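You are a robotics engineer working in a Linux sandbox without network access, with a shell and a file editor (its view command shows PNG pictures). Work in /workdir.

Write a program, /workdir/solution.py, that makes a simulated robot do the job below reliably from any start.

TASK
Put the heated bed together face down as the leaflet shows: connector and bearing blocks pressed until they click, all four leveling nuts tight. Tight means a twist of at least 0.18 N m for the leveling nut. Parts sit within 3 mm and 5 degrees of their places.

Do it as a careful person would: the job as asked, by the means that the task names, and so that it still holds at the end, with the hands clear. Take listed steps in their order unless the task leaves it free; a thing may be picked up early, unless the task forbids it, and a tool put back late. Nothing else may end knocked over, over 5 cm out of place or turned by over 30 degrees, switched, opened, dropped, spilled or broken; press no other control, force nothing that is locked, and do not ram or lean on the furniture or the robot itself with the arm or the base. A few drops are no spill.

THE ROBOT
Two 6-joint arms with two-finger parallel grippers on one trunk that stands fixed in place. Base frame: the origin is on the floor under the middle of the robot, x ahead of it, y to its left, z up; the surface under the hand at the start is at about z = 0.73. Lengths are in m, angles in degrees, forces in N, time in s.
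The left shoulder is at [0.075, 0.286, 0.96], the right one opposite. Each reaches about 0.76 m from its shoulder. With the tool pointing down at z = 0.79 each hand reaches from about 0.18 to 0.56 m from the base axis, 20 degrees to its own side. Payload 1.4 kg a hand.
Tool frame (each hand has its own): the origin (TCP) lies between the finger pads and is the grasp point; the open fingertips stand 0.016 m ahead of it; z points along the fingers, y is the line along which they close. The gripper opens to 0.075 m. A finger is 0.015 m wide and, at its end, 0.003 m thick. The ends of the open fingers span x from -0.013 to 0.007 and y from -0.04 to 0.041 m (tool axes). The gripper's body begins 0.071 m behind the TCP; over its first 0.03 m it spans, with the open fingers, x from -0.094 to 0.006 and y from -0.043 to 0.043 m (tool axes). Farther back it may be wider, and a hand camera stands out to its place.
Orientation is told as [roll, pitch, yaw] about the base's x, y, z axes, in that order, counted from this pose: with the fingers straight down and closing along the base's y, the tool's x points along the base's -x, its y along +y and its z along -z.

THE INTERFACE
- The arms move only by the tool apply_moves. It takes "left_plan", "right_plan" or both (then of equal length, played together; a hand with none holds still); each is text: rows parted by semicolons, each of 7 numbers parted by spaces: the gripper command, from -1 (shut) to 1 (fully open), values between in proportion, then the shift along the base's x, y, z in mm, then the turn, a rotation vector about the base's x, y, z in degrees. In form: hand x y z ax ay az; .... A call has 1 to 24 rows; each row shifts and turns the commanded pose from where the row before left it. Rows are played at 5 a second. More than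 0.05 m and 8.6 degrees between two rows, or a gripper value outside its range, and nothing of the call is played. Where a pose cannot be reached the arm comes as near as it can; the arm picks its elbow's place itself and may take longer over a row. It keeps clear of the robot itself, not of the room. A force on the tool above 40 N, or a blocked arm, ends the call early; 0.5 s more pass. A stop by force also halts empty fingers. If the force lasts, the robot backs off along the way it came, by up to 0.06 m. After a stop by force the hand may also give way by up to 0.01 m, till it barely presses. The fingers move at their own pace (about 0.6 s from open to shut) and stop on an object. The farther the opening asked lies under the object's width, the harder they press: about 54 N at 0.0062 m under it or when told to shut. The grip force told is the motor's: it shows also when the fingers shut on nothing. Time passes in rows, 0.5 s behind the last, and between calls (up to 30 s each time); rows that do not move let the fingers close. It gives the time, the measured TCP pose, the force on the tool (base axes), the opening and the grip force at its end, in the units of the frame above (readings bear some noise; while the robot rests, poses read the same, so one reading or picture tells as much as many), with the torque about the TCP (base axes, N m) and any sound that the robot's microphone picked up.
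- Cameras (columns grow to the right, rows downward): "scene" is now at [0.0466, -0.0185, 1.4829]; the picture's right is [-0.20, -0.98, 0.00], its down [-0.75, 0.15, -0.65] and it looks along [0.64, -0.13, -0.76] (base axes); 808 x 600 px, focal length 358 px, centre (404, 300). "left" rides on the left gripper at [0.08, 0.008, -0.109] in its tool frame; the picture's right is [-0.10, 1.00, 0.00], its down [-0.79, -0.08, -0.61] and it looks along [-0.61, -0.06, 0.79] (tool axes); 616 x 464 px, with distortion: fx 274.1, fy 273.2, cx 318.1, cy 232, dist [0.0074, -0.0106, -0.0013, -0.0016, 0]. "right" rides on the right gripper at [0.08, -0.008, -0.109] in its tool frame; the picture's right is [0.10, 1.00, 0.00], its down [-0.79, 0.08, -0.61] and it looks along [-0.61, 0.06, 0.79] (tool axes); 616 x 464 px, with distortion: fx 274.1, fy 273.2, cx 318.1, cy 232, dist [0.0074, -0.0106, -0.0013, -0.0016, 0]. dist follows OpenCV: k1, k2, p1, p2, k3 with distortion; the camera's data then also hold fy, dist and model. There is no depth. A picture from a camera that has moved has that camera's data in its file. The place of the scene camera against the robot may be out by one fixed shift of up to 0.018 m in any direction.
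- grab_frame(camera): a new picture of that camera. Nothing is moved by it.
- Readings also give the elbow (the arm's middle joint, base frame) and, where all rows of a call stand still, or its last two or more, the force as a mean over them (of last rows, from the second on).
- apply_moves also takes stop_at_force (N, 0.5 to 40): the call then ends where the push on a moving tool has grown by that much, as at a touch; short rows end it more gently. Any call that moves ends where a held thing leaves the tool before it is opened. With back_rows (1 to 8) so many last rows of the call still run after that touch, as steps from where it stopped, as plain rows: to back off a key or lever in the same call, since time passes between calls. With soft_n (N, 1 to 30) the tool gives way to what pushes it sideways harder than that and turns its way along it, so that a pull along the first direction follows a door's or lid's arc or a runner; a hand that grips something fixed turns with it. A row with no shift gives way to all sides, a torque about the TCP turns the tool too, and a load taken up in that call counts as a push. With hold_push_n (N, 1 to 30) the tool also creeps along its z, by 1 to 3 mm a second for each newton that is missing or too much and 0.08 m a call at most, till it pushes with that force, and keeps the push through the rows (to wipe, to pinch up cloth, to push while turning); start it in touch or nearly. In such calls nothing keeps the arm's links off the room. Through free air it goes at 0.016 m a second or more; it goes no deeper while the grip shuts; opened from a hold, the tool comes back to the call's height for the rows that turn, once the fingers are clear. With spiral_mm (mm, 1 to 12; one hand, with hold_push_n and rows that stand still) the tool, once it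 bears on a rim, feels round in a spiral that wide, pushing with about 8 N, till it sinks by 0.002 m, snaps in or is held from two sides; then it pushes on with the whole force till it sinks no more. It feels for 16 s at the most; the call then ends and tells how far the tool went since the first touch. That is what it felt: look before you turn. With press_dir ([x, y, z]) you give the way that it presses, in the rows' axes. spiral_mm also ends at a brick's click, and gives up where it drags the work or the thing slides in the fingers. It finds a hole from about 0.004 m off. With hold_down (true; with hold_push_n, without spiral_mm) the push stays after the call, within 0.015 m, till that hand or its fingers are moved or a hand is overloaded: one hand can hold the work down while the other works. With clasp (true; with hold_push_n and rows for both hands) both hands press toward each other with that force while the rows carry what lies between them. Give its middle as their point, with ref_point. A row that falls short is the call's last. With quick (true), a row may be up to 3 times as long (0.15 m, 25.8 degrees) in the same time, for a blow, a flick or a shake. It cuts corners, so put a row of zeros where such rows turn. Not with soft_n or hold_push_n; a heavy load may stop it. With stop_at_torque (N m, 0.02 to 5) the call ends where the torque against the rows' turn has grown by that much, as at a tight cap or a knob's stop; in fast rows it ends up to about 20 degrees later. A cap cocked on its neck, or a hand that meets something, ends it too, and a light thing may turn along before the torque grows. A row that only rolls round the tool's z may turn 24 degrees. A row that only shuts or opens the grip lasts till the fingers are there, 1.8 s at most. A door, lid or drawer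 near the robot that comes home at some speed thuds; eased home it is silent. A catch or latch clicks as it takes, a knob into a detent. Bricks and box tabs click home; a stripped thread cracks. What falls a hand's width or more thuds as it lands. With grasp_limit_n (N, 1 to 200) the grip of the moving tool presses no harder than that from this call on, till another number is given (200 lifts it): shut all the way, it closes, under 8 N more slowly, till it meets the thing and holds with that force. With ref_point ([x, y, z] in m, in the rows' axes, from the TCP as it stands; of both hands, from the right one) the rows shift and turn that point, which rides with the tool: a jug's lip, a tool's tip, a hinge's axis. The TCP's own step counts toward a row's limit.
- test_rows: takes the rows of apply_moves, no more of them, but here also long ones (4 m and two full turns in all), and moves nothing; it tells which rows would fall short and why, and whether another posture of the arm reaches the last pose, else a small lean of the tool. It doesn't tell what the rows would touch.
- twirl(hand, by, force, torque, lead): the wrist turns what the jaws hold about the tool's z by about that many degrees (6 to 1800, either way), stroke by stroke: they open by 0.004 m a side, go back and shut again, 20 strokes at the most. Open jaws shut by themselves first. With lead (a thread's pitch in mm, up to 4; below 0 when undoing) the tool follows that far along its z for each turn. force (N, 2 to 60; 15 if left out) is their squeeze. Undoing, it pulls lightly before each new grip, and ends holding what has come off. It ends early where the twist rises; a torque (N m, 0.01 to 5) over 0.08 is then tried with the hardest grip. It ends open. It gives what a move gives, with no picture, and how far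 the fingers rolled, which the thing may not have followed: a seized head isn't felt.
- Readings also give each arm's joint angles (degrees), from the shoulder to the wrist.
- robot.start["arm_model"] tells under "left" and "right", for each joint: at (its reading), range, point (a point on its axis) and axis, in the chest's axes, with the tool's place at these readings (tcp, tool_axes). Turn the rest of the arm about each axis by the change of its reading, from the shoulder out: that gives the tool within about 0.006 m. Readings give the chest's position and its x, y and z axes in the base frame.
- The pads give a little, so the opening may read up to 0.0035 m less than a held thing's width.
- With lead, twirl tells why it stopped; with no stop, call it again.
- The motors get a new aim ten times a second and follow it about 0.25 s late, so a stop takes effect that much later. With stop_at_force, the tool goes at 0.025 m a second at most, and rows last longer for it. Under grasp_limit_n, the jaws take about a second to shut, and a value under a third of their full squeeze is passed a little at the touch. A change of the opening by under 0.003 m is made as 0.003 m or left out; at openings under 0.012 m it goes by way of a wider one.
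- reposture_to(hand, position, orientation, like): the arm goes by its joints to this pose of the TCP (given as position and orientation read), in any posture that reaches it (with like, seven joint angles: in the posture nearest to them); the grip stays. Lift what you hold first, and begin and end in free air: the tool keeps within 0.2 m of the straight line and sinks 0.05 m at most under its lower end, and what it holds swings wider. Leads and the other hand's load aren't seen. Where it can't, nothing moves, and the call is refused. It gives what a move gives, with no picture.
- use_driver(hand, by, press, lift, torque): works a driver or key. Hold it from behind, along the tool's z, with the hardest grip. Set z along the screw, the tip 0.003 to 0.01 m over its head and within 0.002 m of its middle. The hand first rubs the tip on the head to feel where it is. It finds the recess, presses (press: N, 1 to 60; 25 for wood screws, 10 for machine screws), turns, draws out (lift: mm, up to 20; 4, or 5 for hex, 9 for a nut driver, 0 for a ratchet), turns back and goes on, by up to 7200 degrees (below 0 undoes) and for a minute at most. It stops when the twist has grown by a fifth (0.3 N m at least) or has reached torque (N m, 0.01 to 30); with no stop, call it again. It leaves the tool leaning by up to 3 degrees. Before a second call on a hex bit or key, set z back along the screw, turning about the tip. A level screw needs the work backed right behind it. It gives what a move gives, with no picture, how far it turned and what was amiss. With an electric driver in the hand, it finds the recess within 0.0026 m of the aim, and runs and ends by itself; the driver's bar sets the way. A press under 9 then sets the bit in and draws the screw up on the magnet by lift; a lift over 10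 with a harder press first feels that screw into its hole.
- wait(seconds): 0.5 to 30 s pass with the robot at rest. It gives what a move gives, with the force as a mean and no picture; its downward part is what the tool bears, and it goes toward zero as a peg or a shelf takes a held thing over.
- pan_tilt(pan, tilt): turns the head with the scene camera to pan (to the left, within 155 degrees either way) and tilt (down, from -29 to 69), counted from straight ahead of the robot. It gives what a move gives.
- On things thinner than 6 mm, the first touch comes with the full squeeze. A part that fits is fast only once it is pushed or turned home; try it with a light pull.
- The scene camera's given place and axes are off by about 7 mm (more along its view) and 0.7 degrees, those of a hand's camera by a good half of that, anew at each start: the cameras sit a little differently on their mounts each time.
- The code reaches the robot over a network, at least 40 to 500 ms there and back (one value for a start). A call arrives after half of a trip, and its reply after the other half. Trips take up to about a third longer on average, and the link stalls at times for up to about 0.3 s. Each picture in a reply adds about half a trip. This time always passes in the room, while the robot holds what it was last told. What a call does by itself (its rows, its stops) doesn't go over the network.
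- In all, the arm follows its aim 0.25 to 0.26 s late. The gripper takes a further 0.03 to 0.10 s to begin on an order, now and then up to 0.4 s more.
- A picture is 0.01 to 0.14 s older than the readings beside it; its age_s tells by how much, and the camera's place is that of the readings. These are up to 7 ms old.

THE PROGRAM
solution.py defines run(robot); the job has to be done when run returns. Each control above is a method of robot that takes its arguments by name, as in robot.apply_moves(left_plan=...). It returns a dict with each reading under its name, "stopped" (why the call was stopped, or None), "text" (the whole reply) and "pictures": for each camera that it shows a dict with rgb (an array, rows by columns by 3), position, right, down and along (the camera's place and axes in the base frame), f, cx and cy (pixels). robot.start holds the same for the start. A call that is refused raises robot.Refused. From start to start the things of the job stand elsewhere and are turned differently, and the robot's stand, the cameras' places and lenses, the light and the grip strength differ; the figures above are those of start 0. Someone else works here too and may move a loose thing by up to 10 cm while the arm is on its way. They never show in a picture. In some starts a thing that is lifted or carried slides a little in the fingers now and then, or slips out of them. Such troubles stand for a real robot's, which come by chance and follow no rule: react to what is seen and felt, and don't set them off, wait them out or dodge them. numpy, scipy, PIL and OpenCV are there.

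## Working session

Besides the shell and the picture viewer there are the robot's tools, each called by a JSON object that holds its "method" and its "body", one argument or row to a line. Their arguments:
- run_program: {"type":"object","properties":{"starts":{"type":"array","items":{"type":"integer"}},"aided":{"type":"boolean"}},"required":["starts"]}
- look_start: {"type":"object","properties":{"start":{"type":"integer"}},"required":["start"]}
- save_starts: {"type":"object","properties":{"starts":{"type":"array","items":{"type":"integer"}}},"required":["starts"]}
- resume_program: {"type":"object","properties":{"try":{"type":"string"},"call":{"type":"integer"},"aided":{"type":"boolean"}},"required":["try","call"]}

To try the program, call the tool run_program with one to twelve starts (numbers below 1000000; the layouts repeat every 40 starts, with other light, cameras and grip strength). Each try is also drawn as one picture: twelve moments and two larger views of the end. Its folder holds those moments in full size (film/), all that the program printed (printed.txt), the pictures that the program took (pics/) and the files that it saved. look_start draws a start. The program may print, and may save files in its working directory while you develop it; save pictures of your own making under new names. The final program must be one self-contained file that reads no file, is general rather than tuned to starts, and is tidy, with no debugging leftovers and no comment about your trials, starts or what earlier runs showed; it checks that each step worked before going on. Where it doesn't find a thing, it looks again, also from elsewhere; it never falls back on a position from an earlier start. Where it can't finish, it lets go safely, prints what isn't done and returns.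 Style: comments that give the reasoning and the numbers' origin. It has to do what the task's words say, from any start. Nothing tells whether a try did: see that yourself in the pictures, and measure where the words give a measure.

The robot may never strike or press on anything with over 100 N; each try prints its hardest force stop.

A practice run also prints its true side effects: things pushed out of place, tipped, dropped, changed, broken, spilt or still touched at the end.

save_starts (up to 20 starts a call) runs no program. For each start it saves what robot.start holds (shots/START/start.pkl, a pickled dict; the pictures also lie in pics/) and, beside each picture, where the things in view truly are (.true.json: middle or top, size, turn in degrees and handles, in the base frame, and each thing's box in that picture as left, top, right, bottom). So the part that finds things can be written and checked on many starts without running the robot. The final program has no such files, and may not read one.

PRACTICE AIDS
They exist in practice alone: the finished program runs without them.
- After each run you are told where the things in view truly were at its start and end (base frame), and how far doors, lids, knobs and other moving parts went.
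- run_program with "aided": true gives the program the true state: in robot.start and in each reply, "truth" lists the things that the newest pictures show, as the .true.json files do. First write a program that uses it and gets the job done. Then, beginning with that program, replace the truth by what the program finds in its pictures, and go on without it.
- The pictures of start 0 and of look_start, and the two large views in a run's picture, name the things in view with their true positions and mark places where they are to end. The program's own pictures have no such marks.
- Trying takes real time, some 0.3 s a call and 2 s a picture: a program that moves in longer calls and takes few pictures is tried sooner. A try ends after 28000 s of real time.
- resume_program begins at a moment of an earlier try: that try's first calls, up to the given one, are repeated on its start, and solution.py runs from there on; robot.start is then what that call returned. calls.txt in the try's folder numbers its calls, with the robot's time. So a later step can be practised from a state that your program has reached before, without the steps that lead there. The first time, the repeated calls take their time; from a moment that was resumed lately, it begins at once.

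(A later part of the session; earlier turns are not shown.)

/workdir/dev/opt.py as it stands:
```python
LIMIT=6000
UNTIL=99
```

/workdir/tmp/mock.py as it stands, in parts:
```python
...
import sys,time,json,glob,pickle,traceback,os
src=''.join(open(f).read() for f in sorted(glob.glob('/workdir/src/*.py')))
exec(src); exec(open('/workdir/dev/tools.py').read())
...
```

```bash
cd /workdir; cat src/40_finding.py src/65_survey.py
```

```text
# ---------------------------------------------------------------------------
# Finding the parts: first as spots in a view from above that is put together
# from several pictures, then exactly, by fitting their edges.
# ---------------------------------------------------------------------------

CELL = 2.5 * MM
MAP_X, MAP_Y = np.meshgrid(np.arange(0.17, 0.84, CELL), np.arange(-0.6, 0.6, CELL), indexing="ij")


def from_above(views, heights, images):
    """Lays images(view), a list of them, onto the table's map and averages over the views, the sharper ones
    counting more. Gives the maps, and where any view saw the table."""
    points = np.stack([MAP_X, MAP_Y, heights + 0 * MAP_X], -1).astype(np.float32)
    total, weights = 0, 0
    for view in views:
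        pixels, ray = view.project(points).astype(np.float32), view.eye - points
        distance = np.linalg.norm(ray, axis=-1)
        weight = view.shows(pixels) * (ray[..., 2] / distance) ** 3 / distance
        total = total + np.array([sample(image.astype(np.float32), pixels) for image in images(view)]) * weight
        weights = weights + weight
    return (total / np.maximum(weights, 1e-9)).astype(np.float32), weights > 0.2


def outline_match(image, shape, turns, band):
    """The pose on the map where the image is highest in a band within the shape's outline and lowest in one
    around it, and that contrast."""
    n = int((shape.radius + band) / CELL) + 2
    best, cells = (-np.inf, None), np.stack(np.mgrid[-n:n + 1, -n:n + 1], -1).reshape(-1, 2) * CELL
    for turn in turns:
        points = np.c_[cells, np.full(len(cells), shape.corners[:, 2].min() + 2 * MM)] @ rot_z(turn)
        inside = (shape.distance(points) < 0).reshape(2 * n + 1, -1).astype(np.uint8)
        square = np.ones((2 * round(band / CELL) + 1,) * 2, np.uint8)
        inner, outer = inside - cv2.erode(inside, square), cv2.dilate(inside, square) - inside
        scores = cv2.filter2D(image, -1, (inner / inner.sum() - outer / outer.sum()).astype(np.float32))
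        i = np.unravel_index(scores.argmax(), scores.shape)
        best = max(best, (scores[i], pose(rot_z(turn), (MAP_X[i], MAP_Y[i], BOARD_Z))), key=lambda b: b[0])
    return best[::-1]


def find_board(views):
    (green,), _ = from_above(views, BOARD_Z, lambda view: [ramp(view.greenness(), 0.05, 0.15)])
    T, _ = outline_match(green, BOARD, rad(np.arange(0, 180, 4)), 25 * MM)
    T, contrast = outline_match(green, BOARD, heading(T) + rad(np.arange(-4, 4.1, 0.4)), 8 * MM)
    if contrast < 0.3:
        raise Trouble("the work board is not to be seen")
    return T if T[0, 1] > 0 else T @ pose(rot_z(np.pi))


def ground(board, points):
    """The height of the board or the table under these points."""
    local = apply(inverse(board), points)
    return np.where((np.abs(local[..., :2]) < BOARD_HALF).all(-1), BOARD_Z, TABLE_Z)


def spots(views, board, kinds):
    """For each kind, the places that have its colour and size, as (strength, point), the clearest first."""
    def images(view):
        return [view.tint(kind) for kind in kinds] + [view.brass(), view.colours[2]]

    def disc(image, inner, outer):
        distance = np.hypot(*np.mgrid[-16:17, -16:17]) * CELL
        kernel = ((distance >= inner) & (distance < outer)).astype(np.float32)
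        return cv2.filter2D(image, -1, kernel / kernel.sum())

    heights = ground(board, np.stack([MAP_X, MAP_Y, 0 * MAP_X], -1)) + 10 * MM
    (*maps, brass, light), seen = from_above(views, heights, images)
    # Just behind the board stands the leaflet, with pictures of all the parts.
    local = apply(inverse(board), np.stack([MAP_X, MAP_Y, 0 * MAP_X], -1))
    seen &= local[..., 1] < 0.185
    found = {}
    for kind, image in zip(kinds, maps):
        if kind is CARRIAGE:
            T, contrast = outline_match(image * seen, kind.shape, rad(np.arange(0, 180, 5)), 10 * MM)
            found[kind] = [(contrast, T[:3, 3] + 12 * MM * UP)]
            continue
        around = disc(image, 1.3 * kind.spot, 2 * kind.spot)
        strength = disc(image, 0, kind.spot) - 1.5 * around
        if kind is NUT:  # shadows are dark, too, but have no brass in the middle
            strength = (strength + around) * ramp(disc(brass, 0, 7 * MM) - disc(brass, 9 * MM, 16 * MM), -0.03, 0.1)
        if kind is CONNECTOR:  # on the white table only its shading gives it away
            even = cv2.medianBlur(np.clip(light * 100 + 128, 0, 255).astype(np.uint8), 21) / 100 - 1.28
            uneven = np.minimum(np.abs(light - even), 0.3).astype(np.float32)
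            shading = disc(uneven, 0, 1.3 * kind.spot) - disc(uneven, 2 * kind.spot, 3 * kind.spot)
            strength = np.maximum(strength, 4 * shading * ramp(disc(image, 0, 1.5 * kind.spot), 0.5, 0.8))
        strength = strength * seen
        peaks = np.argwhere((strength >= cv2.dilate(strength, np.ones((11, 11)))) & (strength > 0.08))
        found[kind] = sorted(((strength[i, j], np.array([MAP_X[i, j], MAP_Y[i, j], heights[i, j]])) for i, j in peaks),
                             key=lambda spot: -spot[0])
    return found


class Sight:
    """One picture, prepared for fitting one kind of part. blockers: (shape, pose) of what may hide it."""

    def __init__(self, view, kind, blockers=()):
        self.view, self.shape, self.blockers = view, kind.shape, blockers
        self.tint = view.tint(kind, 0.8).astype(np.float32)
        self.near_tint = 0.3 + 0.7 * cv2.dilate(self.tint, np.ones((5, 5)))
        smooth = blurred(view.rgb, 0.6)
        self.slopes = [cv2.Sobel(smooth, -1, dx, 1 - dx, scale=1 / 8) for dx in (1, 0)]

    def edges(self, T):
        """The edge points in sight, with their pixels and normals; and which lie on the outline, where the
        normal points outwards."""
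        view, eye = self.view, apply(inverse(T), self.view.eye)
        points, tangents = self.shape.edges(eye)
        world = apply(T, points)
        pixels = view.project(world)
        keep = view.shows(pixels)
        if view.hand is not None:  # what stands out before the fingers is not hidden by them
            on_tool = apply(inverse(view.tool), world)
            keep |= (on_tool[:, 0] > 8 * MM) & (np.linalg.norm(on_tool, axis=1) < 50 * MM)
        keep &= ~self.shape.hides(points, eye, -0.15 * MM)
        for shape, place in self.blockers:
            keep &= ~shape.hides(apply(inverse(place), world), apply(inverse(place), view.eye), -0.3 * MM)
        # Points that crowd together in the picture would count the same evidence many times.
        keep = np.flatnonzero(keep)
        keep = keep[np.unique(np.floor(pixels[keep] / 2) @ (1, 1024), return_index=True)[1]]
        keep.sort()
        points, tangents, pixels = points[keep], tangents[keep], pixels[keep]
        rays = unit(points - eye)
        sideways = unit(np.cross(rays, tangents))
        normals = unit(view.project(apply(T, points + 0.1 * MM * tangents)) - pixels) @ [[0, -1], [1, 0]]
        normals *= np.sign(((view.project(apply(T, points + 0.1 * MM * sideways)) - pixels) * normals).sum(1))[:, None]
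        left, right = (self.shape.hides(points + s * MM * sideways + 0.2 * rays, eye, 0) for s in (1, -1))
        normals[left & ~right] *= -1
        return points, pixels, normals, left != right

    def crossing(self, pixels, normals):
        """How strongly the colour changes across these edges and not along them, 0 to 1."""
        gx, gy = (sample(slope, pixels) for slope in self.slopes)
        nx, ny = normals[..., :1], normals[..., 1:]
        across, along = np.linalg.norm(gx * nx + gy * ny, axis=-1), np.linalg.norm(gx * ny - gy * nx, axis=-1)
        return np.maximum(across - along, 0) / (across + 12) * sample(self.near_tint, pixels)

    def match(self, T, shifts):
        """How well the part at T fits the picture for each of these shifts in pixels, about 0 to 1."""
        _, pixels, normals, outline = self.edges(T)
        if outline.sum() < 8:
            return np.zeros(len(shifts))
        if len(shifts) > 1:
            pixels, normals, outline = (a[::len(a) // 70 + 1] for a in (pixels, normals, outline))
        at = pixels + shifts[:, None]
        inside, outside = (sample(self.tint, (at + s * normals)[:, outline]) for s in (-2.5, 2.5))
        return self.crossing(at, normals).mean(1) + 0.3 * (inside - 0.7 * outside).mean(1)

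    def score(self, T):
        return self.match(T, np.zeros((1, 2)))[0]

    def edge_points(self, T, reach):
        """For each edge point, the clearest change of colour within reach pixels; as a group for fit_pose."""
        points, pixels, normals, _ = self.edges(T)
        s = np.arange(-reach - 0.75, reach + 0.76, 0.25)
        at = pixels[:, None] + normals[:, None] * s[:, None]
        profiles = sample(self.view.rgb, at, cv2.INTER_CUBIC)
        slope = np.linalg.norm(profiles[:, 4:] - profiles[:, :-4], axis=2)
        a, b, c = slope[:, :-2], slope[:, 1:-1], slope[:, 2:]
        worth = ((b >= a) & (b > c) & (b > 7)) * np.sqrt(b) * np.exp(-(s[3:-3] / reach) ** 2)
        worth = worth * sample(self.near_tint, at[:, 3:-3])
        pick = np.arange(len(points)), worth.argmax(1)
        offset = s[3:-3][pick[1]] + 0.125 * (a - c)[pick] / np.minimum((a - 2 * b + c)[pick], -1e-6)
        found = worth[pick] > 0
        targets = pixels + normals * offset[:, None]
        return self.view, inverse(self.view.pose), points[found], targets[found], normals[found]


def refine(sights, expected, doubt, start=None, reaches=(4, 3, 2, 1.5, 1.5)):
    """The pose that fits the edges best, given its expected value and covariance (about the part's middle);
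    and how well it fits."""
    middle = pose(p=sights[0].shape.centre)
    step = np.zeros(6) if start is None else difference(start @ middle, expected @ middle)
    for reach in reaches:
        T = moved(expected @ middle, step) @ inverse(middle)
        groups = [sight.edge_points(T, reach) for sight in sights]
        groups = [(view, into, points - middle[:3, 3], *rest) for view, into, points, *rest in groups]
        step, _, _ = fit_pose(expected @ middle, doubt, step, groups, reach / 3, rounds=2)
    T = moved(expected @ middle, step) @ inverse(middle)
    return T, np.mean([sight.score(T) for sight in sights])


def spread(shift, turn, axes=np.eye(3), lever=np.zeros(3)):
    """A pose's covariance from its doubts along and about these axes, in mm and degrees.
    lever: from the point about which the thing turns to its middle."""
    A = np.kron(np.eye(2), axes)
    A[:3, 3:] = np.cross(axes.T, lever).T
    return A @ np.diag(np.r_[np.multiply(shift, (MM,) * 3), rad(np.multiply(turn, (1,) * 3))] ** 2) @ A.T


def likely_poses(sights, turns, point, reach, count):
    """Tries the part in each of these turns within reach of the point. Gives the best few poses."""
    centre, tried = sights[0].shape.centre, []
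    for R in turns:
        T, score = pose(R, point - R @ centre), 0
        normal, wanted = np.diag([1e-3, 1e-3, 0.02]), np.zeros(3)  # with one picture, the height stays
        for sight in sights:
            size = sight.view.pixel_size(point)
            steps = np.arange(-reach / size, reach / size + 1, 2)
            shifts = np.stack(np.meshgrid(steps, steps), -1).reshape(-1, 2)
            scores = sight.match(T, shifts)
            score += scores.max()
            J = (sight.view.project(point + MM * np.eye(3)) - sight.view.project(point)).T / MM * size
            normal, wanted = normal + J.T @ J, wanted + J.T @ shifts[scores.argmax()] * size
        tried.append((score, shifted(T, np.linalg.solve(normal, wanted))))
    best = []
    for _, T in sorted(tried, key=lambda t: -t[0]):
        if len(best) < count and all(norm(difference(T, other)[3:]) > rad(16) for other in best):
            best.append(T)
    return best


def board_edge(board, point):
    """How far the point lies outside the board's nearest edge, and that edge's outward direction."""
    local = apply(inverse(board), point)[:2]
    beyond = np.abs(local) - BOARD_HALF
    axis = beyond.argmax()
    return beyond[axis], board[:3, axis] * np.sign(local[axis])


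def laid_flat(kind, T):
    """T turned about the part's middle into the rest that it is within 7 degrees of; None if there is none."""
    for rest in kind.rests:
        up = T[:3, :3] @ rest[2]
        if not kind.period and abs(rest[2, 2]) < 0.5:  # a round part may lie on any line of its side
            up = unit(UP - T[:3, 2] * T[2, 2])
        if angle_between(up, UP) < rad(7):
            return turned(T, turn_onto(up, UP), apply(T, kind.shape.centre))
    return None


def headings(kind, rest, step):
    """The turns about the vertical that make a difference to a part that lies this way."""
    span = kind.period if abs(rest[2, 2]) > 0.99 else np.pi if kind in (SHORT_SPACER, TALL_SPACER) else 2 * np.pi
    return np.arange(0, max(span - 1e-6, 1e-6), step)


def sunk(kind, T, board):
    """Whether the part would stick in the board or the table, by more than both are known to."""
    points = apply(T, kind.shape.points)
    inside = (np.abs(apply(inverse(board), points)[:, :2]) < BOARD_HALF - 6 * MM).all(1)
    return (points[:, 2] < np.where(inside, BOARD_Z, TABLE_Z) - 4 * MM).any()


def marks_shown(kind, sight, T):
    """Up to about 0.3 where the part's marks face the camera and show; below 0 where they should and do not.
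    The steel mirrors the board or the table, but is always less green than the block around it."""
    view, total = sight.view, 0.0
    shown = cv2.dilate(view.brass(), np.ones((5, 5))) - 0.5 if kind is NUT else 1 - 3.5 * view.greenness()
    for centre, r, normal in MARKS[kind]:
        ring = kind.shape.circle(np.array(centre) * MM, r * MM, np.abs(normal).argmax())[:, :3]
        facing, pixels = unit(apply(inverse(T), view.eye) - ring) @ normal, view.project(apply(T, ring))
        total += np.mean(np.clip(facing, 0, 0.6) * view.shows(pixels) * sample(shown, pixels))
    return total


def right_way_round(kind, sights, T):
    """Of the poses that look like T, the one that has its marks where they show; and whether that is beyond doubt."""
    fits = [refine(sights, T @ alike, spread(1.5, 3)) for alike in LOOK_ALIKES[kind]]
    worth = np.array([score + sum(marks_shown(kind, sight, T) for sight in sights) for T, score in fits])
    worth += [0.06 * (T[2, 2] > 0.65) for T, _ in fits]  # parts mostly stand upright
    P('alikes', worth * 100, np.array([f[1] for f in fits]) * 100)  #D
    return *fits[worth.argmax()], np.diff(np.sort(worth))[-1] > 0.1


def fit_part(kind, views, board, point, blockers, thorough):
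    """The pose of a part that lies near the point, how well that fits the pictures, and whether it is clear which
    way round it is. Parts lie flat or lean on the board's edge; thorough also tries further from the point, and
    leaning any way."""
    sights, leans = [Sight(view, kind, blockers) for view in views], [np.eye(3)]
    beyond, outward = board_edge(board, point)
    if thorough:
        leans += [rot(rot_z(a)[0] * rad(27)) for a in rad(np.arange(0, 360, 72))]
    elif abs(beyond) < kind.shape.radius + 6 * MM and kind is not CARRIAGE:
        leans += [rot(np.cross(UP, outward) * rad(lean)) for lean in (18, 36)]
    step, fits = min(rad(15), 4 * MM / kind.shape.radius) * (1.5 if thorough else 1), []
    for rests in (kind.rests[:1], kind.rests[1:]):  # the other rests are tried unless upright fits beyond doubt
        turns = [lean @ rot_z(turn) @ rest for rest in rests for turn in headings(kind, rest, step) for lean in leans]
        if turns and not any(score > 0.8 for _, score in fits):
            starts = likely_poses(sights, turns, point, (22 if thorough else 11) * MM, 5)
            for T, score in (refine(sights, start, spread(4, 12)) for start in starts):
                # From most sides a block or nut looks the same upside down, which is by far the rarer way to lie.
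                fits.append((T, score * (0.6 if sunk(kind, T, board) else 0.85 if T[2, 2] < -0.7 else 1)))
    (T, score), clear = max(fits, key=lambda fit: fit[1]), True
    if kind in LOOK_ALIKES and not sunk(kind, T, board):
        T, score, clear = right_way_round(kind, sights, T)
    flat = laid_flat(kind, T)
    if flat is None:
        return T, score, clear
    # What all but lies flat does lie flat, and its height is then known better than the pictures tell it.
    level, kept = refine(sights, flat, spread(2, (0.02, 0.02, 5)), reaches=(2, 1.5, 1.5))
    if kept < 0.85 * score:
        return T, score, clear
    sink = ground(board, apply(level, kind.shape.centre)) - lowest(kind, level)
    if kind is CARRIAGE and sink < -5 * MM:
        sink -= RAILS.corners[:, 2].min()
    return shifted(level, sink * UP * (abs(sink) < 5 * MM)), kept, clear


# ---------------------------------------------------------------------------
# Keeping track of the loose parts, which may also be dropped or moved by others.
# ---------------------------------------------------------------------------

FITS = 0.38  # a part's edges match with 0.5 to 1, anything else with under 0.2


def missing(cell, kind):
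    return kind.count - sum(part.kind is kind for part in cell.loose + cell.mounted)


def known_parts(cell):
    return cell.loose + [Part(part.kind, cell.plate @ part.pose) for part in cell.mounted]


def examine(cell, kind, point, thorough=False):
    """Looks closely at the point from two sides. If that leaves a doubt, or with thorough shows nothing, also from
    a third. A part of this kind that is there is entered among the loose ones and returned."""
    arm = cell.nearer_arm(point)
    blockers = [(shape, T) for shape, T in cell.assembly() if norm(T[:3, 3] - point) < shape.radius + 0.06]
    views = [cell.look_at(arm, point)]
    for last in (False, True):
        views.append(cell.look_at(arm, point, views))
        T, score, clear = fit_part(kind, views, cell.board, point, blockers, last)
        part = Part(kind, T)
        P('examine', kind.name, last, score, point * 1e3, part.centre * 1e3, 'tilt', deg(angle_between(T[:3, 2], UP)), truth_gap(cell, part)); shot(views[-1], kind, T, f'ex {score:.2f}')  #D
        if any(p.kind is kind and norm(p.centre - part.centre) < max(10 * MM, 1.3 * kind.spot * (p not in cell.loose))
               for p in known_parts(cell)):  # it is one that is known already
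            return None
        if score > FITS and (last or (clear and score > FITS + 0.1)):
            cell.loose.append(part)
            if kind is CARRIAGE and not cell.fixtures:
                cell.fixtures.append((RAILS, T))
            return part
        if score < 0.22 and not thorough:
            break
    return None


def overview(cell, attempt):
    """Three wide pictures of each half of the board and what lies round it; at each attempt from elsewhere."""
    random, views = np.random.default_rng(attempt), []
    for out, arm in zip((-1, 1), cell.arms.values()):
        for x, y in ((0.08, -0.14), (0.31, -0.13), (0.2, 0.08)):
            point = apply(cell.board, np.r_[(out * x, y) + random.uniform(-0.06, 0.06, 2) * (attempt > 0), 0])
            point[0] = max(point[0], 0.28)
            if viewpoints(arm, point, rad(22), 0.3):
                views.append(cell.look_at(arm, point, distance=0.3))
    for view, part in itertools.product(views, cell.mounted):
        if part.kind is not CARRIAGE:  # being higher than the table, they would show as spots beside their places
            view.cover(apply(cell.plate @ part.pose, part.kind.shape.corners), 2)
    return views


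def survey(cell, attempts=2):
    """Brings the list of loose parts up to date. Parts that still show where they were are taken as unmoved."""
    for attempt in range(len(cell.mishaps), len(cell.mishaps) + attempts):
        kinds = [kind for kind in KINDS if sum(part.kind is kind for part in cell.mounted) < kind.count]
        found = spots(overview(cell, attempt), cell.board, kinds) if kinds else {}
        for kind, candidates in found.items():
            places = [point for _, point in candidates]
            P('spots', kind.name, [(round(float(s), 2), *(p[:2] * 1e3).round().astype(int).tolist()) for s, p in candidates[:kind.count + 2]])  #D
            for part in [part for part in cell.loose if part.kind is kind]:
                if part in cell.doubtful or all(norm((point - part.centre)[:2]) > 15 * MM for point in places):
                    cell.loose.remove(part)
                    places.insert(0, part.centre)
            misses = []
            for point in places:
                taken = [p for p in known_parts(cell) if norm((p.centre - point)[:2]) < (p.kind.spot or 0.02) + 5 * MM]
                if missing(cell, kind) and len(misses) < 4 and not taken:
                    if all(norm(point - other) > 10 * MM for other in misses):
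                        if not examine(cell, kind, point, thorough=attempt > 0):
                            misses.append(point)
        cell.doubtful = []
        if not any(missing(cell, kind) for kind in KINDS):
            return
```

```bash
cd /workdir; export OMP_NUM_THREADS=1; grep -n "aside\|=====" runs/041_start108/log.txt | head -8 | cut -c1-230; sed "s#/workdir/src/#/workdir/src_v10/#" tmp/mock.py > tmp/mock_old.py; UNTIL=0 timeout 300 python3 -u tmp/mock_old.py 28 | cut -c1-300; V=1 UNTIL=0 timeout 300 python3 -u tmp/mock.py 28 | grep aside | cut -c1-300
```

```text
32:===== 276.7 strain relief  cost 5.44 right from [399.1 136.9 748.5] 0.0 to [346.5 145.  742. ] 0.0 tilts 24.0 24.0 [22.  27.7 18.5] 16.9 [56. 52. 82. 27. 14. 32.]
40:===== 329.5 strain relief final cost 2.52 left from [335.7 129.1 748.5] 0.0 to [485.9  43.4 748.8] 0.0 tilts 18.0 18.0 [22.  19.4 18.9] 16.9 [-33.  64.  56.  47.  12.  33.]
59:===== 426.1 strain relief final cost 4.38 left from [340.4 123.4 748.5] 0.0 to [485.9  43.9 748.8] 0.0 tilts 18.0 18.0 [22.  19.4 18.9] 16.9 [-33.  64.  56.  47.  12.  33.]
78:===== 498.2 connector  cost 8.56 left from [373.8 218.5 748. ] 90.0 to [ 323.5 -237.4  742.9] 12.0 tilts 24.0 54.0 [ -0.  -13.   18.7] 18.0 [-65.  55.  91. -19.   6.   3.]
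86:===== 550.2 connector final cost 2.19 right from [ 320.1 -236.3  752. ] 0.0 to [493.  -17.4 746.8] 0.0 tilts 18.0 18.0 [-0.  -4.2 27.8] 18.0 [ 34.  60.  62.  44.  -9. -30.]
110:===== 542.9 short spacer final cost 7.4 left from [211.4 262.9 736.5] 0.0 to [486.1  42.6 753.8] 0.0 tilts 30.0 30.0 [ 6.8  0.  19.2] 16.0 [-17.  61.  72.  47. -28.  93.]
127:===== 612.0 tall spacer final cost 1.36 right from [455.5 102.5 751. ] 0.0 to [488.6 -68.1 748.8] 0.0 tilts 24.0 24.0 [-3.7  0.  20.2] 16.0 [ 30.  48.  88.  22.  -4. -11.]
144:===== 704.3 tall spacer final cost 1.24 left from [360.5 251.8 751. ] 0.0 to [379.2 -70.2 748.8] 0.0 tilts 18.0 18.0 [-2.8  0.  20.6] 16.0 [-50.  52.  78.  34.   3.   6.]
28 aside:shor10 
   HIT(-4 row 18/22 at [206.7 267.2 774.3] ['take', 'take', 'hover_over']) 
   HIT(-1 row 0/20 at [206.9 268.4 785.6] ['set_down', 'set_down', 'travel']) DRAG <0.6 at [413. -24.] carr [0.1 1.3]> | 324s calls 99 pics 35 cpu 12
===== aside short spacer 10.71 left [206. 263. 736.] [400. 330. 742.]
28 aside:shor11 
```

```bash
cd /workdir; printf "LIMIT=6000\nUNTIL=99\n" > dev/opt.py; python3 build.py tools full opt; python3 -c "import ast;ast.parse(open('solution.py').read())"; wc -l solution.py; cp -r src src_v11; cat build.py
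```

```text
built 3037 lines; long: []
3037 solution.py
"""build.py final -> solution.py without lines marked #D;  build.py a b -> with them and dev/a.py, dev/b.py appended."""
import sys,glob,re
s=''.join(open(f).read() for f in sorted(glob.glob('/workdir/src/*.py')))
clean=''.join(l for l in s.splitlines(True) if not l.rstrip().endswith('#D'))
open('/workdir/dev/lib.py','w').write(clean)
if sys.argv[1:]==['final']: s=clean
else:
    for d in sys.argv[1:]: s+='\n\n'+open(f'/workdir/dev/{d}.py').read()
compile(s,'solution.py','exec'); compile(clean,'clean','exec'); open('/workdir/solution.py','w').write(s); print('built',len(s.splitlines()),'lines; long:',[i+1 for i,l in enumerate(clean.splitlines()) if len(l)>120])
```

{"method": "run_program", "body": {
  "starts": [81,84,88,90,94,96,98,101,102,107],
  "aided": true
}}

```text
start 81: the program ran to its end; ended at 2701 s after 1424 calls; force stops 0; side effects: none; picture: runs/043_start81/film.png
truly, at the start (base frame, m): heated bed plate middle [0.505, -0.138, 0.76], turned 95.0 degrees; strain relief middle [0.326, 0.007, 0.748], turned 136.0 degrees; tall bed spacer middle [0.29, 0.269, 0.739], turned 64.0 degrees; tall bed spacer middle [0.344, 0.082, 0.751], turned -115.0 degrees; short bed spacer middle [0.432, 0.231, 0.748], turned 5.0 degrees; tall bed spacer middle [0.384, -0.058, 0.751], turned 18.0 degrees; bed carriage middle [0.507, 0.103, 0.756], turned -90.0 degrees; heater connector middle [0.313, -0.07, 0.748], turned 22.0 degrees; linear bearing block middle [0.356, -0.2, 0.754], turned -84.0 degrees; linear bearing block middle [0.385, -0.304, 0.754], turned -54.0 degrees; leveling nut middle [0.297, -0.232, 0.748], turned 96.0 degrees; leveling nut middle [0.496, -0.425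, 0.748], turned -87.0 degrees; leveling nut middle [0.484, -0.273, 0.748], turned 19.0 degrees; leveling nut middle [0.432, -0.412, 0.748], turned 164.0 degrees; green work board middle [0.444, -0.111, 0.74], turned -90.0 degrees
truly, at the end (base frame, m): heated bed plate middle [0.462, -0.149, 0.76], turned 99.0 degrees; strain relief middle [0.4, -0.202, 0.755], turned 98.0 degrees; tall bed spacer middle [0.525, -0.194, 0.758], turned 4.0 degrees; tall bed spacer middle [0.508, -0.085, 0.758], turned -169.0 degrees; short bed spacer middle [0.417, -0.212, 0.76], turned -40.0 degrees; tall bed spacer middle [0.399, -0.104, 0.758], turned 0.0 degrees; bed carriage middle [0.462, -0.149, 0.772], turned -81.0 degrees; heater connector middle [0.402, -0.154, 0.76], turned -81.0 degrees; linear bearing block middle [0.465, -0.17, 0.783], turned -81.0 degrees; linear bearing block middle [0.458, -0.127, 0.783], turned -81.0 degrees; leveling nut middle [0.399, -0.103, 0.777], turned 29.0 degrees; leveling nut middle [0.525, -0.194, 0.777], turned -77.0 degrees; leveling nut middle [0.417, -0.212, 0.777], turned -40.0 degrees; leveling nut middle [0.508, -0.086, 0.777], turned 156.0 degrees; orange cloth middle [0.428, 0.416, 0.748], its own corners [[0.534, 0.439, 0.731], [0.427, 0.446, 0.731], [0.362, 0.346, 0.744], [0.47, 0.471, 0.732]], 25% lying open; hex key middle [0.39, 0.72, 0.862], turned -90.0 degrees
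truly, parts that move: spool scale tare button slides from 0 (shut) to 2 (open) mm: -0 at the start, -0 to -0 on the way, -0 at the end
The heated bed is together.

start 84: the program ran to its end; ended at 2675 s after 1471 calls; force stops 0; side effects: none; picture: runs/043_start84/film.png
truly, at the start (base frame, m): heated bed plate middle [0.455, 0.05, 0.76], turned -90.0 degrees; strain relief middle [0.275, 0.199, 0.744], turned 103.0 degrees; tall bed spacer middle [0.346, 0.415, 0.738], turned 0.0 degrees; tall bed spacer middle [0.521, 0.158, 0.751], turned -38.0 degrees; short bed spacer middle [0.445, 0.371, 0.748], turned 93.0 degrees; tall bed spacer middle [0.377, 0.234, 0.751], turned 134.0 degrees; bed carriage middle [0.502, 0.265, 0.756], turned -90.0 degrees; heater connector middle [0.31, 0.123, 0.748], turned 42.0 degrees; linear bearing block middle [0.251, 0.009, 0.742], turned 2.0 degrees; linear bearing block middle [0.449, -0.272, 0.754], turned 148.0 degrees; leveling nut middle [0.476, -0.093, 0.748], turned 118.0 degrees; leveling nut middle [0.508, -0.212, 0.748], turned 115.0 degrees; leveling nut middle [0.334, 0.002, 0.748], turned 42.0 degrees; leveling nut middle [0.408, -0.19, 0.748], turned -32.0 degrees; green work board middle [0.44, 0.05, 0.74], turned -90.0 degrees; heated bed leaflet middle [0.744, 0.035, 0.863], turned -86.0 degrees
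truly, at the end (base frame, m): heated bed plate middle [0.426, 0.045, 0.76], turned -89.0 degrees; strain relief middle [0.495, 0.089, 0.755], turned -89.0 degrees; tall bed spacer middle [0.37, 0.099, 0.758], turned -62.0 degrees; tall bed spacer middle [0.483, -0.009, 0.758], turned -51.0 degrees; tall bed spacer middle [0.373, -0.012, 0.758], turned 94.0 degrees; bed carriage middle [0.426, 0.045, 0.772], turned -89.0 degrees; heater connector middle [0.486, 0.041, 0.76], turned -90.0 degrees; linear bearing block middle [0.425, 0.067, 0.783], turned 91.0 degrees; linear bearing block middle [0.426, 0.023, 0.784], turned 90.0 degrees; leveling nut middle [0.48, 0.101, 0.777], turned 78.0 degrees; leveling nut middle [0.372, -0.011, 0.777], turned 120.0 degrees; leveling nut middle [0.37, 0.099, 0.777], turned 46.0 degrees; leveling nut middle [0.482, -0.009, 0.777], turned -39.0 degrees; orange cloth middle [0.426, 0.566, 0.747], its own corners [[0.535, 0.589, 0.731], [0.427, 0.595, 0.731], [0.354, 0.493, 0.74], [0.468, 0.627, 0.733]], 26% lying open; red parts tray middle [0.48, 0.79, 0.873], turned -90.0 degrees
The heated bed is together.

start 88: the program ran to its end; ended at 2407 s after 1371 calls; force stops 0; side effects: none; picture: runs/043_start88/film.png
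truly, at the start (base frame, m): heated bed plate middle [0.455, 0.05, 0.76], turned -90.0 degrees; strain relief middle [0.362, 0.24, 0.748], turned -4.0 degrees; tall bed spacer middle [0.256, 0.102, 0.739], turned -66.0 degrees; tall bed spacer middle [0.292, 0.153, 0.751], turned 81.0 degrees; short bed spacer middle [0.402, 0.436, 0.736], turned 50.0 degrees; tall bed spacer middle [0.33, 0.187, 0.751], turned -173.0 degrees; bed carriage middle [0.502, 0.265, 0.756], turned -90.0 degrees; heater connector middle [0.403, 0.301, 0.748], turned 112.0 degrees; linear bearing block middle [0.554, -0.057, 0.754], turned 113.0 degrees; linear bearing block middle [0.348, -0.206, 0.754], turned -113.0 degrees; leveling nut middle [0.504, -0.116, 0.748], turned 14.0 degrees; leveling nut middle [0.493, -0.264, 0.748], turned -154.0 degrees; leveling nut middle [0.291, -0.122, 0.748], turned -163.0 degrees; leveling nut middle [0.583, -0.259, 0.748], turned 112.0 degrees; green work board middle [0.44, 0.05, 0.74], turned -90.0 degrees
truly, at the end (base frame, m): heated bed plate middle [0.41, 0.036, 0.76], turned -89.0 degrees; strain relief middle [0.478, 0.082, 0.755], turned -87.0 degrees; tall bed spacer middle [0.466, -0.017, 0.758], turned -116.0 degrees; tall bed spacer middle [0.353, 0.09, 0.758], turned -134.0 degrees; bed carriage middle [0.41, 0.036, 0.772], turned -89.0 degrees; heater connector middle [0.47, 0.032, 0.76], turned 91.0 degrees; linear bearing block middle [0.409, 0.058, 0.783], turned 91.0 degrees; linear bearing block middle [0.41, 0.014, 0.783], turned -88.0 degrees; leveling nut middle [0.464, 0.092, 0.777], turned -34.0 degrees; leveling nut middle [0.356, -0.02, 0.777], turned -140.0 degrees; leveling nut middle [0.466, -0.018, 0.777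], turned 156.0 degrees; leveling nut middle [0.354, 0.09, 0.777], turned 172.0 degrees; orange cloth middle [0.428, 0.566, 0.748], its own corners [[0.534, 0.589, 0.731], [0.427, 0.596, 0.731], [0.362, 0.496, 0.744], [0.47, 0.621, 0.732]], 25% lying open; red parts tray middle [0.48, 0.79, 0.873], turned -90.0 degrees
The heated bed is together.

start 90: the program ran to its end; ended at 3245 s after 1430 calls; force stops 0; side effects: none; picture: runs/043_start90/film.png
truly, at the start (base frame, m): heated bed plate middle [0.5, -0.039, 0.76], turned 176.0 degrees; strain relief middle [0.317, 0.119, 0.748], turned 25.0 degrees; tall bed spacer middle [0.375, 0.295, 0.751], turned -112.0 degrees; tall bed spacer middle [0.403, 0.069, 0.751], turned 103.0 degrees; short bed spacer middle [0.555, 0.373, 0.736], turned 125.0 degrees; tall bed spacer middle [0.404, 0.197, 0.751], turned -76.0 degrees; bed carriage middle [0.502, 0.215, 0.756], turned -90.0 degrees; heater connector middle [0.517, 0.121, 0.748], turned -148.0 degrees; linear bearing block middle [0.342, 0.012, 0.754], turned -166.0 degrees; linear bearing block middle [0.312, -0.259, 0.754], turned -172.0 degrees; leveling nut middle [0.441, -0.171, 0.748], turned -80.0 degrees; leveling nut middle [0.384, -0.239, 0.748], turned -15.0 degrees; leveling nut middle [0.355, -0.176, 0.748], turned 43.0 degrees; leveling nut middle [0.443, -0.311, 0.748], turned 38.0 degrees; green work board middle [0.44, 0.0, 0.74], turned -90.0 degrees
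truly, at the end (base frame, m): heated bed plate middle [0.447, 0.02, 0.76], turned 170.0 degrees; strain relief middle [0.478, -0.057, 0.755], turned 169.0 degrees; tall bed spacer middle [0.403, 0.084, 0.758], turned -126.0 degrees; tall bed spacer middle [0.512, 0.064, 0.758], turned 162.0 degrees; short bed spacer middle [0.491, -0.044, 0.76], turned 28.0 degrees; tall bed spacer middle [0.384, -0.025, 0.758], turned -111.0 degrees; bed carriage middle [0.447, 0.02, 0.772], turned -10.0 degrees; heater connector middle [0.432, -0.039, 0.76], turned -10.0 degrees; linear bearing block middle [0.469, 0.016, 0.783], turned 171.0 degrees; linear bearing block middle [0.426, 0.024, 0.783], turned -10.0 degrees; leveling nut middle [0.492, -0.044, 0.777], turned -106.0 degrees; leveling nut middle [0.403, 0.083, 0.777], turned -27.0 degrees; leveling nut middle [0.384, -0.025, 0.777], turned 59.0 degrees; leveling nut middle [0.511, 0.064, 0.777], turned 56.0 degrees; orange cloth middle [0.428, 0.516, 0.748], its own corners [[0.534, 0.539, 0.731], [0.427, 0.546, 0.731], [0.362, 0.446, 0.744], [0.47, 0.571, 0.732]], 25% lying open; red parts tray middle [0.48, 0.74, 0.873], turned -90.0 degrees
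The heated bed is together.

start 94: the program ran to its end; ended at 3492 s after 1663 calls; force stops 0; side effects: none; picture: runs/043_start94/film.png
truly, at the start (base frame, m): heated bed plate middle [0.571, 0.018, 0.76], turned 180.0 degrees; strain relief middle [0.413, 0.097, 0.748], turned -91.0 degrees; tall bed spacer middle [0.3, 0.289, 0.739], turned -107.0 degrees; tall bed spacer middle [0.345, 0.145, 0.751], turned -156.0 degrees; short bed spacer middle [0.408, 0.413, 0.736], turned 40.0 degrees; tall bed spacer middle [0.453, 0.173, 0.751], turned 168.0 degrees; bed carriage middle [0.552, 0.265, 0.756], turned -90.0 degrees; heater connector middle [0.373, 0.181, 0.748], turned -5.0 degrees; linear bearing block middle [0.32, -0.013, 0.742], turned -25.0 degrees; linear bearing block middle [0.532, -0.172, 0.754], turned -34.0 degrees; leveling nut middle [0.403, 0.038, 0.748], turned -178.0 degrees; leveling nut middle [0.334, -0.192, 0.746], turned -148.0 degrees; leveling nut middle [0.594, -0.095, 0.748], turned -65.0 degrees; leveling nut middle [0.573, -0.252, 0.748], turned 63.0 degrees; green work board middle [0.49, 0.05, 0.74], turned -90.0 degrees
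truly, at the end (base frame, m): heated bed plate middle [0.457, 0.019, 0.76], turned 168.0 degrees; strain relief middle [0.485, -0.059, 0.755], turned 168.0 degrees; tall bed spacer middle [0.522, 0.062, 0.758], turned 165.0 degrees; short bed spacer middle [0.499, -0.046, 0.76], turned 123.0 degrees; tall bed spacer middle [0.414, 0.083, 0.758], turned 127.0 degrees; bed carriage middle [0.456, 0.018, 0.772], turned -12.0 degrees; heater connector middle [0.44, -0.039, 0.76], turned 167.0 degrees; linear bearing block middle [0.478, 0.014, 0.783], turned 166.0 degrees; linear bearing block middle [0.435, 0.023, 0.783], turned -11.0 degrees; leveling nut middle [0.414, 0.083, 0.777], turned 79.0 degrees; leveling nut middle [0.392, -0.024, 0.777], turned -45.0 degrees; leveling nut middle [0.5, -0.046, 0.777], turned -98.0 degrees; leveling nut middle [0.522, 0.061, 0.777], turned 61.0 degrees; orange cloth middle [0.478, 0.566, 0.748], its own corners [[0.584, 0.589, 0.731], [0.477, 0.595, 0.731], [0.412, 0.496, 0.744], [0.52, 0.621, 0.732]], 25% lying open; red parts tray middle [0.53, 0.79, 0.873], turned -90.0 degrees
The heated bed is together.

start 96: the program ran to its end; ended at 3259 s after 1796 calls; force stops 0; side effects: none; picture: runs/043_start96/film.png
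truly, at the start (base frame, m): heated bed plate middle [0.505, -0.05, 0.76], turned -90.0 degrees; strain relief middle [0.443, 0.076, 0.748], turned -14.0 degrees; tall bed spacer middle [0.299, -0.003, 0.739], turned -19.0 degrees; tall bed spacer middle [0.457, 0.132, 0.751], turned -132.0 degrees; short bed spacer middle [0.261, 0.299, 0.736], turned 83.0 degrees; tall bed spacer middle [0.342, 0.21, 0.751], turned 169.0 degrees; bed carriage middle [0.552, 0.165, 0.756], turned -90.0 degrees; heater connector middle [0.299, 0.031, 0.736], turned 130.0 degrees; linear bearing block middle [0.555, -0.215, 0.754], turned 35.0 degrees; linear bearing block middle [0.502, -0.362, 0.754], turned 27.0 degrees; leveling nut middle [0.333, -0.228, 0.745], turned 177.0 degrees; leveling nut middle [0.588, -0.325, 0.748], turned 107.0 degrees; leveling nut middle [0.352, -0.088, 0.748], turned 18.0 degrees; leveling nut middle [0.419, -0.36, 0.748], turned -101.0 degrees; green work board middle [0.49, -0.05, 0.74], turned -90.0 degrees
truly, at the end (base frame, m): heated bed plate middle [0.435, -0.153, 0.76], turned -104.0 degrees; strain relief middle [0.514, -0.128, 0.755], turned -105.0 degrees; tall bed spacer middle [0.475, -0.219, 0.758], turned -61.0 degrees; tall bed spacer middle [0.369, -0.193, 0.758], turned -163.0 degrees; short bed spacer middle [0.502, -0.112, 0.76], turned 124.0 degrees; tall bed spacer middle [0.395, -0.086, 0.758], turned 163.0 degrees; bed carriage middle [0.435, -0.152, 0.772], turned -104.0 degrees; heater connector middle [0.492, -0.172, 0.76], turned -105.0 degrees; linear bearing block middle [0.44, -0.131, 0.783], turned 75.0 degrees; linear bearing block middle [0.429, -0.173, 0.783], turned 75.0 degrees; leveling nut middle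 [0.475, -0.22, 0.777], turned 103.0 degrees; leveling nut middle [0.395, -0.086, 0.777], turned 112.0 degrees; leveling nut middle [0.502, -0.113, 0.777], turned -10.0 degrees; leveling nut middle [0.369, -0.193, 0.777], turned -120.0 degrees; orange cloth middle [0.478, 0.466, 0.748], its own corners [[0.584, 0.489, 0.731], [0.477, 0.495, 0.731], [0.412, 0.396, 0.744], [0.52, 0.521, 0.732]], 25% lying open; red parts tray middle [0.53, 0.69, 0.873], turned -90.0 degrees
The heated bed is together.

start 98: the program ran to its end; ended at 2874 s after 1505 calls; force stops 0; side effects: none; picture: runs/043_start98/film.png
truly, at the start (base frame, m): heated bed plate middle [0.512, -0.049, 0.76], turned -2.0 degrees; strain relief middle [0.363, 0.138, 0.748], turned 93.0 degrees; tall bed spacer middle [0.253, 0.24, 0.739], turned 99.0 degrees; tall bed spacer middle [0.404, -0.007, 0.751], turned 99.0 degrees; short bed spacer middle [0.238, 0.117, 0.736], turned -114.0 degrees; tall bed spacer middle [0.346, 0.064, 0.751], turned -116.0 degrees; bed carriage middle [0.507, 0.156, 0.756], turned -90.0 degrees; heater connector middle [0.391, 0.059, 0.748], turned -109.0 degrees; linear bearing block middle [0.25, -0.066, 0.742], turned 136.0 degrees; linear bearing block middle [0.488, -0.338, 0.754], turned -87.0 degrees; leveling nut middle [0.315, -0.041, 0.748], turned 24.0 degrees; leveling nut middle [0.395, -0.305, 0.748], turned 97.0 degrees; leveling nut middle [0.282, -0.163, 0.741], turned 67.0 degrees; leveling nut middle [0.331, -0.342, 0.748], turned 52.0 degrees; green work board middle [0.443, -0.058, 0.74], turned -90.0 degrees; heated bed leaflet middle [0.753, -0.074, 0.863], turned -88.0 degrees
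truly, at the end (base frame, m): heated bed plate middle [0.531, -0.178, 0.76], turned 58.0 degrees; strain relief middle [0.449, -0.178, 0.755], turned 57.0 degrees; tall bed spacer middle [0.548, -0.254, 0.758], turned 67.0 degrees; tall bed spacer middle [0.514, -0.103, 0.758], turned 138.0 degrees; short bed spacer middle [0.455, -0.196, 0.76], turned -114.0 degrees; tall bed spacer middle [0.607, -0.161, 0.758], turned -113.0 degrees; bed carriage middle [0.53, -0.179, 0.772], turned -122.0 degrees; heater connector middle [0.483, -0.142, 0.76], turned 57.0 degrees; linear bearing block middle [0.542, -0.16, 0.784], turned -124.0 degrees; linear bearing block middle [0.519, -0.198, 0.783], turned 58.0 degrees; leveling nut middle [0.455, -0.196, 0.777], turned 0.0 degrees; leveling nut middle [0.514, -0.103, 0.778], turned -104.0 degrees; leveling nut middle [0.276, -0.162, 0.74], turned 65.0 degrees; leveling nut middle [0.331, -0.342, 0.748], turned 52.0 degrees; orange cloth middle [0.428, 0.466, 0.748], its own corners [[0.534, 0.489, 0.731], [0.427, 0.496, 0.731], [0.362, 0.396, 0.744], [0.47, 0.521, 0.732]], 25% lying open; red parts tray middle [0.48, 0.69, 0.873], turned -90.0 degrees
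Stopped, because the bed plate is not to be made out.
Not done: 1 x connector, 2 x bearing block, 3 x leveling nut.

start 101: the program ran to its end; ended at 2244 s after 1295 calls; force stops 0; side effects: none; picture: runs/043_start101/film.png
truly, at the start (base frame, m): heated bed plate middle [0.491, 0.018, 0.76], turned 87.0 degrees; strain relief middle [0.363, 0.302, 0.748], turned 5.0 degrees; tall bed spacer middle [0.305, 0.38, 0.739], turned -49.0 degrees; tall bed spacer middle [0.46, 0.199, 0.751], turned -7.0 degrees; short bed spacer middle [0.399, 0.368, 0.748], turned 138.0 degrees; tall bed spacer middle [0.406, 0.215, 0.751], turned 121.0 degrees; bed carriage middle [0.552, 0.265, 0.756], turned -90.0 degrees; heater connector middle [0.499, 0.167, 0.748], turned -76.0 degrees; linear bearing block middle [0.519, -0.111, 0.754], turned 91.0 degrees; linear bearing block middle [0.378, -0.207, 0.754], turned 11.0 degrees; leveling nut middle [0.603, -0.062, 0.748], turned 88.0 degrees; leveling nut middle [0.506, -0.254, 0.748], turned -46.0 degrees; leveling nut middle [0.448, -0.101, 0.748], turned 105.0 degrees; leveling nut middle [0.62, -0.239, 0.748], turned -149.0 degrees; green work board middle [0.49, 0.05, 0.74], turned -90.0 degrees; orange cloth middle [0.478, 0.566, 0.748], its own corners [[0.584, 0.589, 0.731], [0.477, 0.595, 0.731], [0.412, 0.496, 0.744], [0.52, 0.621, 0.732]], 25% lying open
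truly, at the end (base frame, m): heated bed plate middle [0.434, 0.008, 0.76], turned 80.0 degrees; strain relief middle [0.358, -0.023, 0.755], turned 80.0 degrees; tall bed spacer middle [0.479, -0.056, 0.758], turned -145.0 degrees; tall bed spacer middle [0.497, 0.052, 0.758], turned -10.0 degrees; tall bed spacer middle [0.389, 0.071, 0.758], turned 114.0 degrees; bed carriage middle [0.434, 0.007, 0.772], turned -100.0 degrees; heater connector middle [0.376, 0.023, 0.76], turned 80.0 degrees; linear bearing block middle [0.431, -0.015, 0.783], turned 80.0 degrees; linear bearing block middle [0.438, 0.029, 0.783], turned 81.0 degrees; leveling nut middle [0.389, 0.071, 0.777], turned 91.0 degrees; leveling nut middle [0.498, 0.052, 0.777], turned -48.0 degrees; leveling nut middle [0.37, -0.037, 0.777], turned -54.0 degrees; leveling nut middle [0.479, -0.056, 0.777], turned -131.0 degrees; orange cloth middle [0.478, 0.566, 0.748], its own corners [[0.584, 0.589, 0.731], [0.477, 0.595, 0.731], [0.412, 0.496, 0.744], [0.52, 0.621, 0.732]], 25% lying open
The heated bed is together.

start 102: the program ran to its end; ended at 2852 s after 1732 calls; force stops 0; side effects: none; picture: runs/043_start102/film.png
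truly, at the start (base frame, m): heated bed plate middle [0.549, 0.053, 0.76], turned 155.0 degrees; strain relief middle [0.336, 0.191, 0.748], turned 10.0 degrees; tall bed spacer middle [0.472, 0.398, 0.751], turned -122.0 degrees; tall bed spacer middle [0.322, 0.118, 0.738], turned -90.0 degrees; short bed spacer middle [0.487, 0.437, 0.736], turned -117.0 degrees; tall bed spacer middle [0.321, 0.246, 0.738], turned 91.0 degrees; bed carriage middle [0.552, 0.265, 0.756], turned -90.0 degrees; heater connector middle [0.386, 0.23, 0.748], turned -127.0 degrees; linear bearing block middle [0.403, 0.063, 0.754], turned 51.0 degrees; linear bearing block middle [0.536, -0.252, 0.754], turned 2.0 degrees; leveling nut middle [0.469, -0.088, 0.748], turned -10.0 degrees; leveling nut middle [0.461, -0.245, 0.748], turned 73.0 degrees; leveling nut middle [0.373, 0.001, 0.748], turned 86.0 degrees; leveling nut middle [0.448, -0.18, 0.748], turned 176.0 degrees; green work board middle [0.49, 0.05, 0.74], turned -90.0 degrees
truly, at the end (base frame, m): heated bed plate middle [0.438, 0.094, 0.76], turned 148.0 degrees; strain relief middle [0.438, 0.011, 0.755], turned 148.0 degrees; tall bed spacer middle [0.421, 0.169, 0.758], turned -121.0 degrees; bed carriage middle [0.438, 0.094, 0.772], turned -32.0 degrees; heater connector middle [0.402, 0.045, 0.76], turned 149.0 degrees; linear bearing block middle [0.456, 0.083, 0.783], turned -32.0 degrees; linear bearing block middle [0.419, 0.106, 0.783], turned -32.0 degrees; leveling nut middle [0.362, 0.076, 0.777], turned -16.0 degrees; leveling nut middle [0.514, 0.111, 0.777], turned 85.0 degrees; leveling nut middle [0.456, 0.018, 0.777], turned 60.0 degrees; leveling nut middle [0.42, 0.169, 0.777], turned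 171.0 degrees; orange cloth middle [0.478, 0.566, 0.748], its own corners [[0.584, 0.589, 0.731], [0.477, 0.595, 0.731], [0.412, 0.496, 0.744], [0.52, 0.621, 0.732]], 25% lying open; red parts tray middle [0.53, 0.79, 0.873], turned -90.0 degrees
The heated bed is together.

start 107: the program ran to its end; ended at 2598 s after 1486 calls; force stops 1, the hardest at 41 N; side effects: none; picture: runs/043_start107/film.png
truly, at the start (base frame, m): heated bed plate middle [0.525, -0.035, 0.76], turned 177.0 degrees; strain relief middle [0.348, 0.115, 0.748], turned -179.0 degrees; tall bed spacer middle [0.327, 0.292, 0.739], turned 75.0 degrees; tall bed spacer middle [0.442, 0.136, 0.751], turned -55.0 degrees; short bed spacer middle [0.276, 0.1, 0.736], turned 84.0 degrees; tall bed spacer middle [0.477, 0.067, 0.751], turned -22.0 degrees; bed carriage middle [0.552, 0.165, 0.756], turned -90.0 degrees; heater connector middle [0.355, 0.053, 0.748], turned 79.0 degrees; linear bearing block middle [0.31, -0.047, 0.746], turned -97.0 degrees; linear bearing block middle [0.372, -0.311, 0.754], turned 36.0 degrees; leveling nut middle [0.626, -0.155, 0.748], turned -118.0 degrees; leveling nut middle [0.605, -0.331, 0.748], turned 140.0 degrees; leveling nut middle [0.414, -0.199, 0.748], turned 91.0 degrees; leveling nut middle [0.539, -0.356, 0.748], turned 158.0 degrees; green work board middle [0.49, -0.05, 0.74], turned -90.0 degrees; orange cloth middle [0.478, 0.466, 0.748], its own corners [[0.584, 0.489, 0.731], [0.477, 0.495, 0.731], [0.412, 0.396, 0.744], [0.52, 0.521, 0.732]], 25% lying open
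truly, at the end (base frame, m): heated bed plate middle [0.428, -0.085, 0.76], turned 179.0 degrees; strain relief middle [0.469, -0.156, 0.755], turned 178.0 degrees; tall bed spacer middle [0.484, -0.032, 0.758], turned 76.0 degrees; tall bed spacer middle [0.374, -0.029, 0.758], turned -74.0 degrees; short bed spacer middle [0.482, -0.142, 0.76], turned 70.0 degrees; tall bed spacer middle [0.371, -0.139, 0.758], turned -53.0 degrees; bed carriage middle [0.427, -0.085, 0.772], turned -1.0 degrees; heater connector middle [0.47, -0.337, 0.748], turned 84.0 degrees; linear bearing block middle [0.405, -0.084, 0.783], turned -2.0 degrees; linear bearing block middle [0.449, -0.085, 0.783], turned 178.0 degrees; leveling nut middle [0.372, -0.139, 0.777], turned -109.0 degrees; leveling nut middle [0.484, -0.031, 0.777], turned 158.0 degrees; leveling nut middle [0.482, -0.141, 0.777], turned 2.0 degrees; leveling nut middle [0.374, -0.029, 0.777], turned 178.0 degrees; orange cloth middle [0.478, 0.466, 0.748], its own corners [[0.584, 0.489, 0.731], [0.477, 0.495, 0.731], [0.412, 0.396, 0.744], [0.52, 0.521, 0.732]], 25% lying open
The heated bed is together.
```

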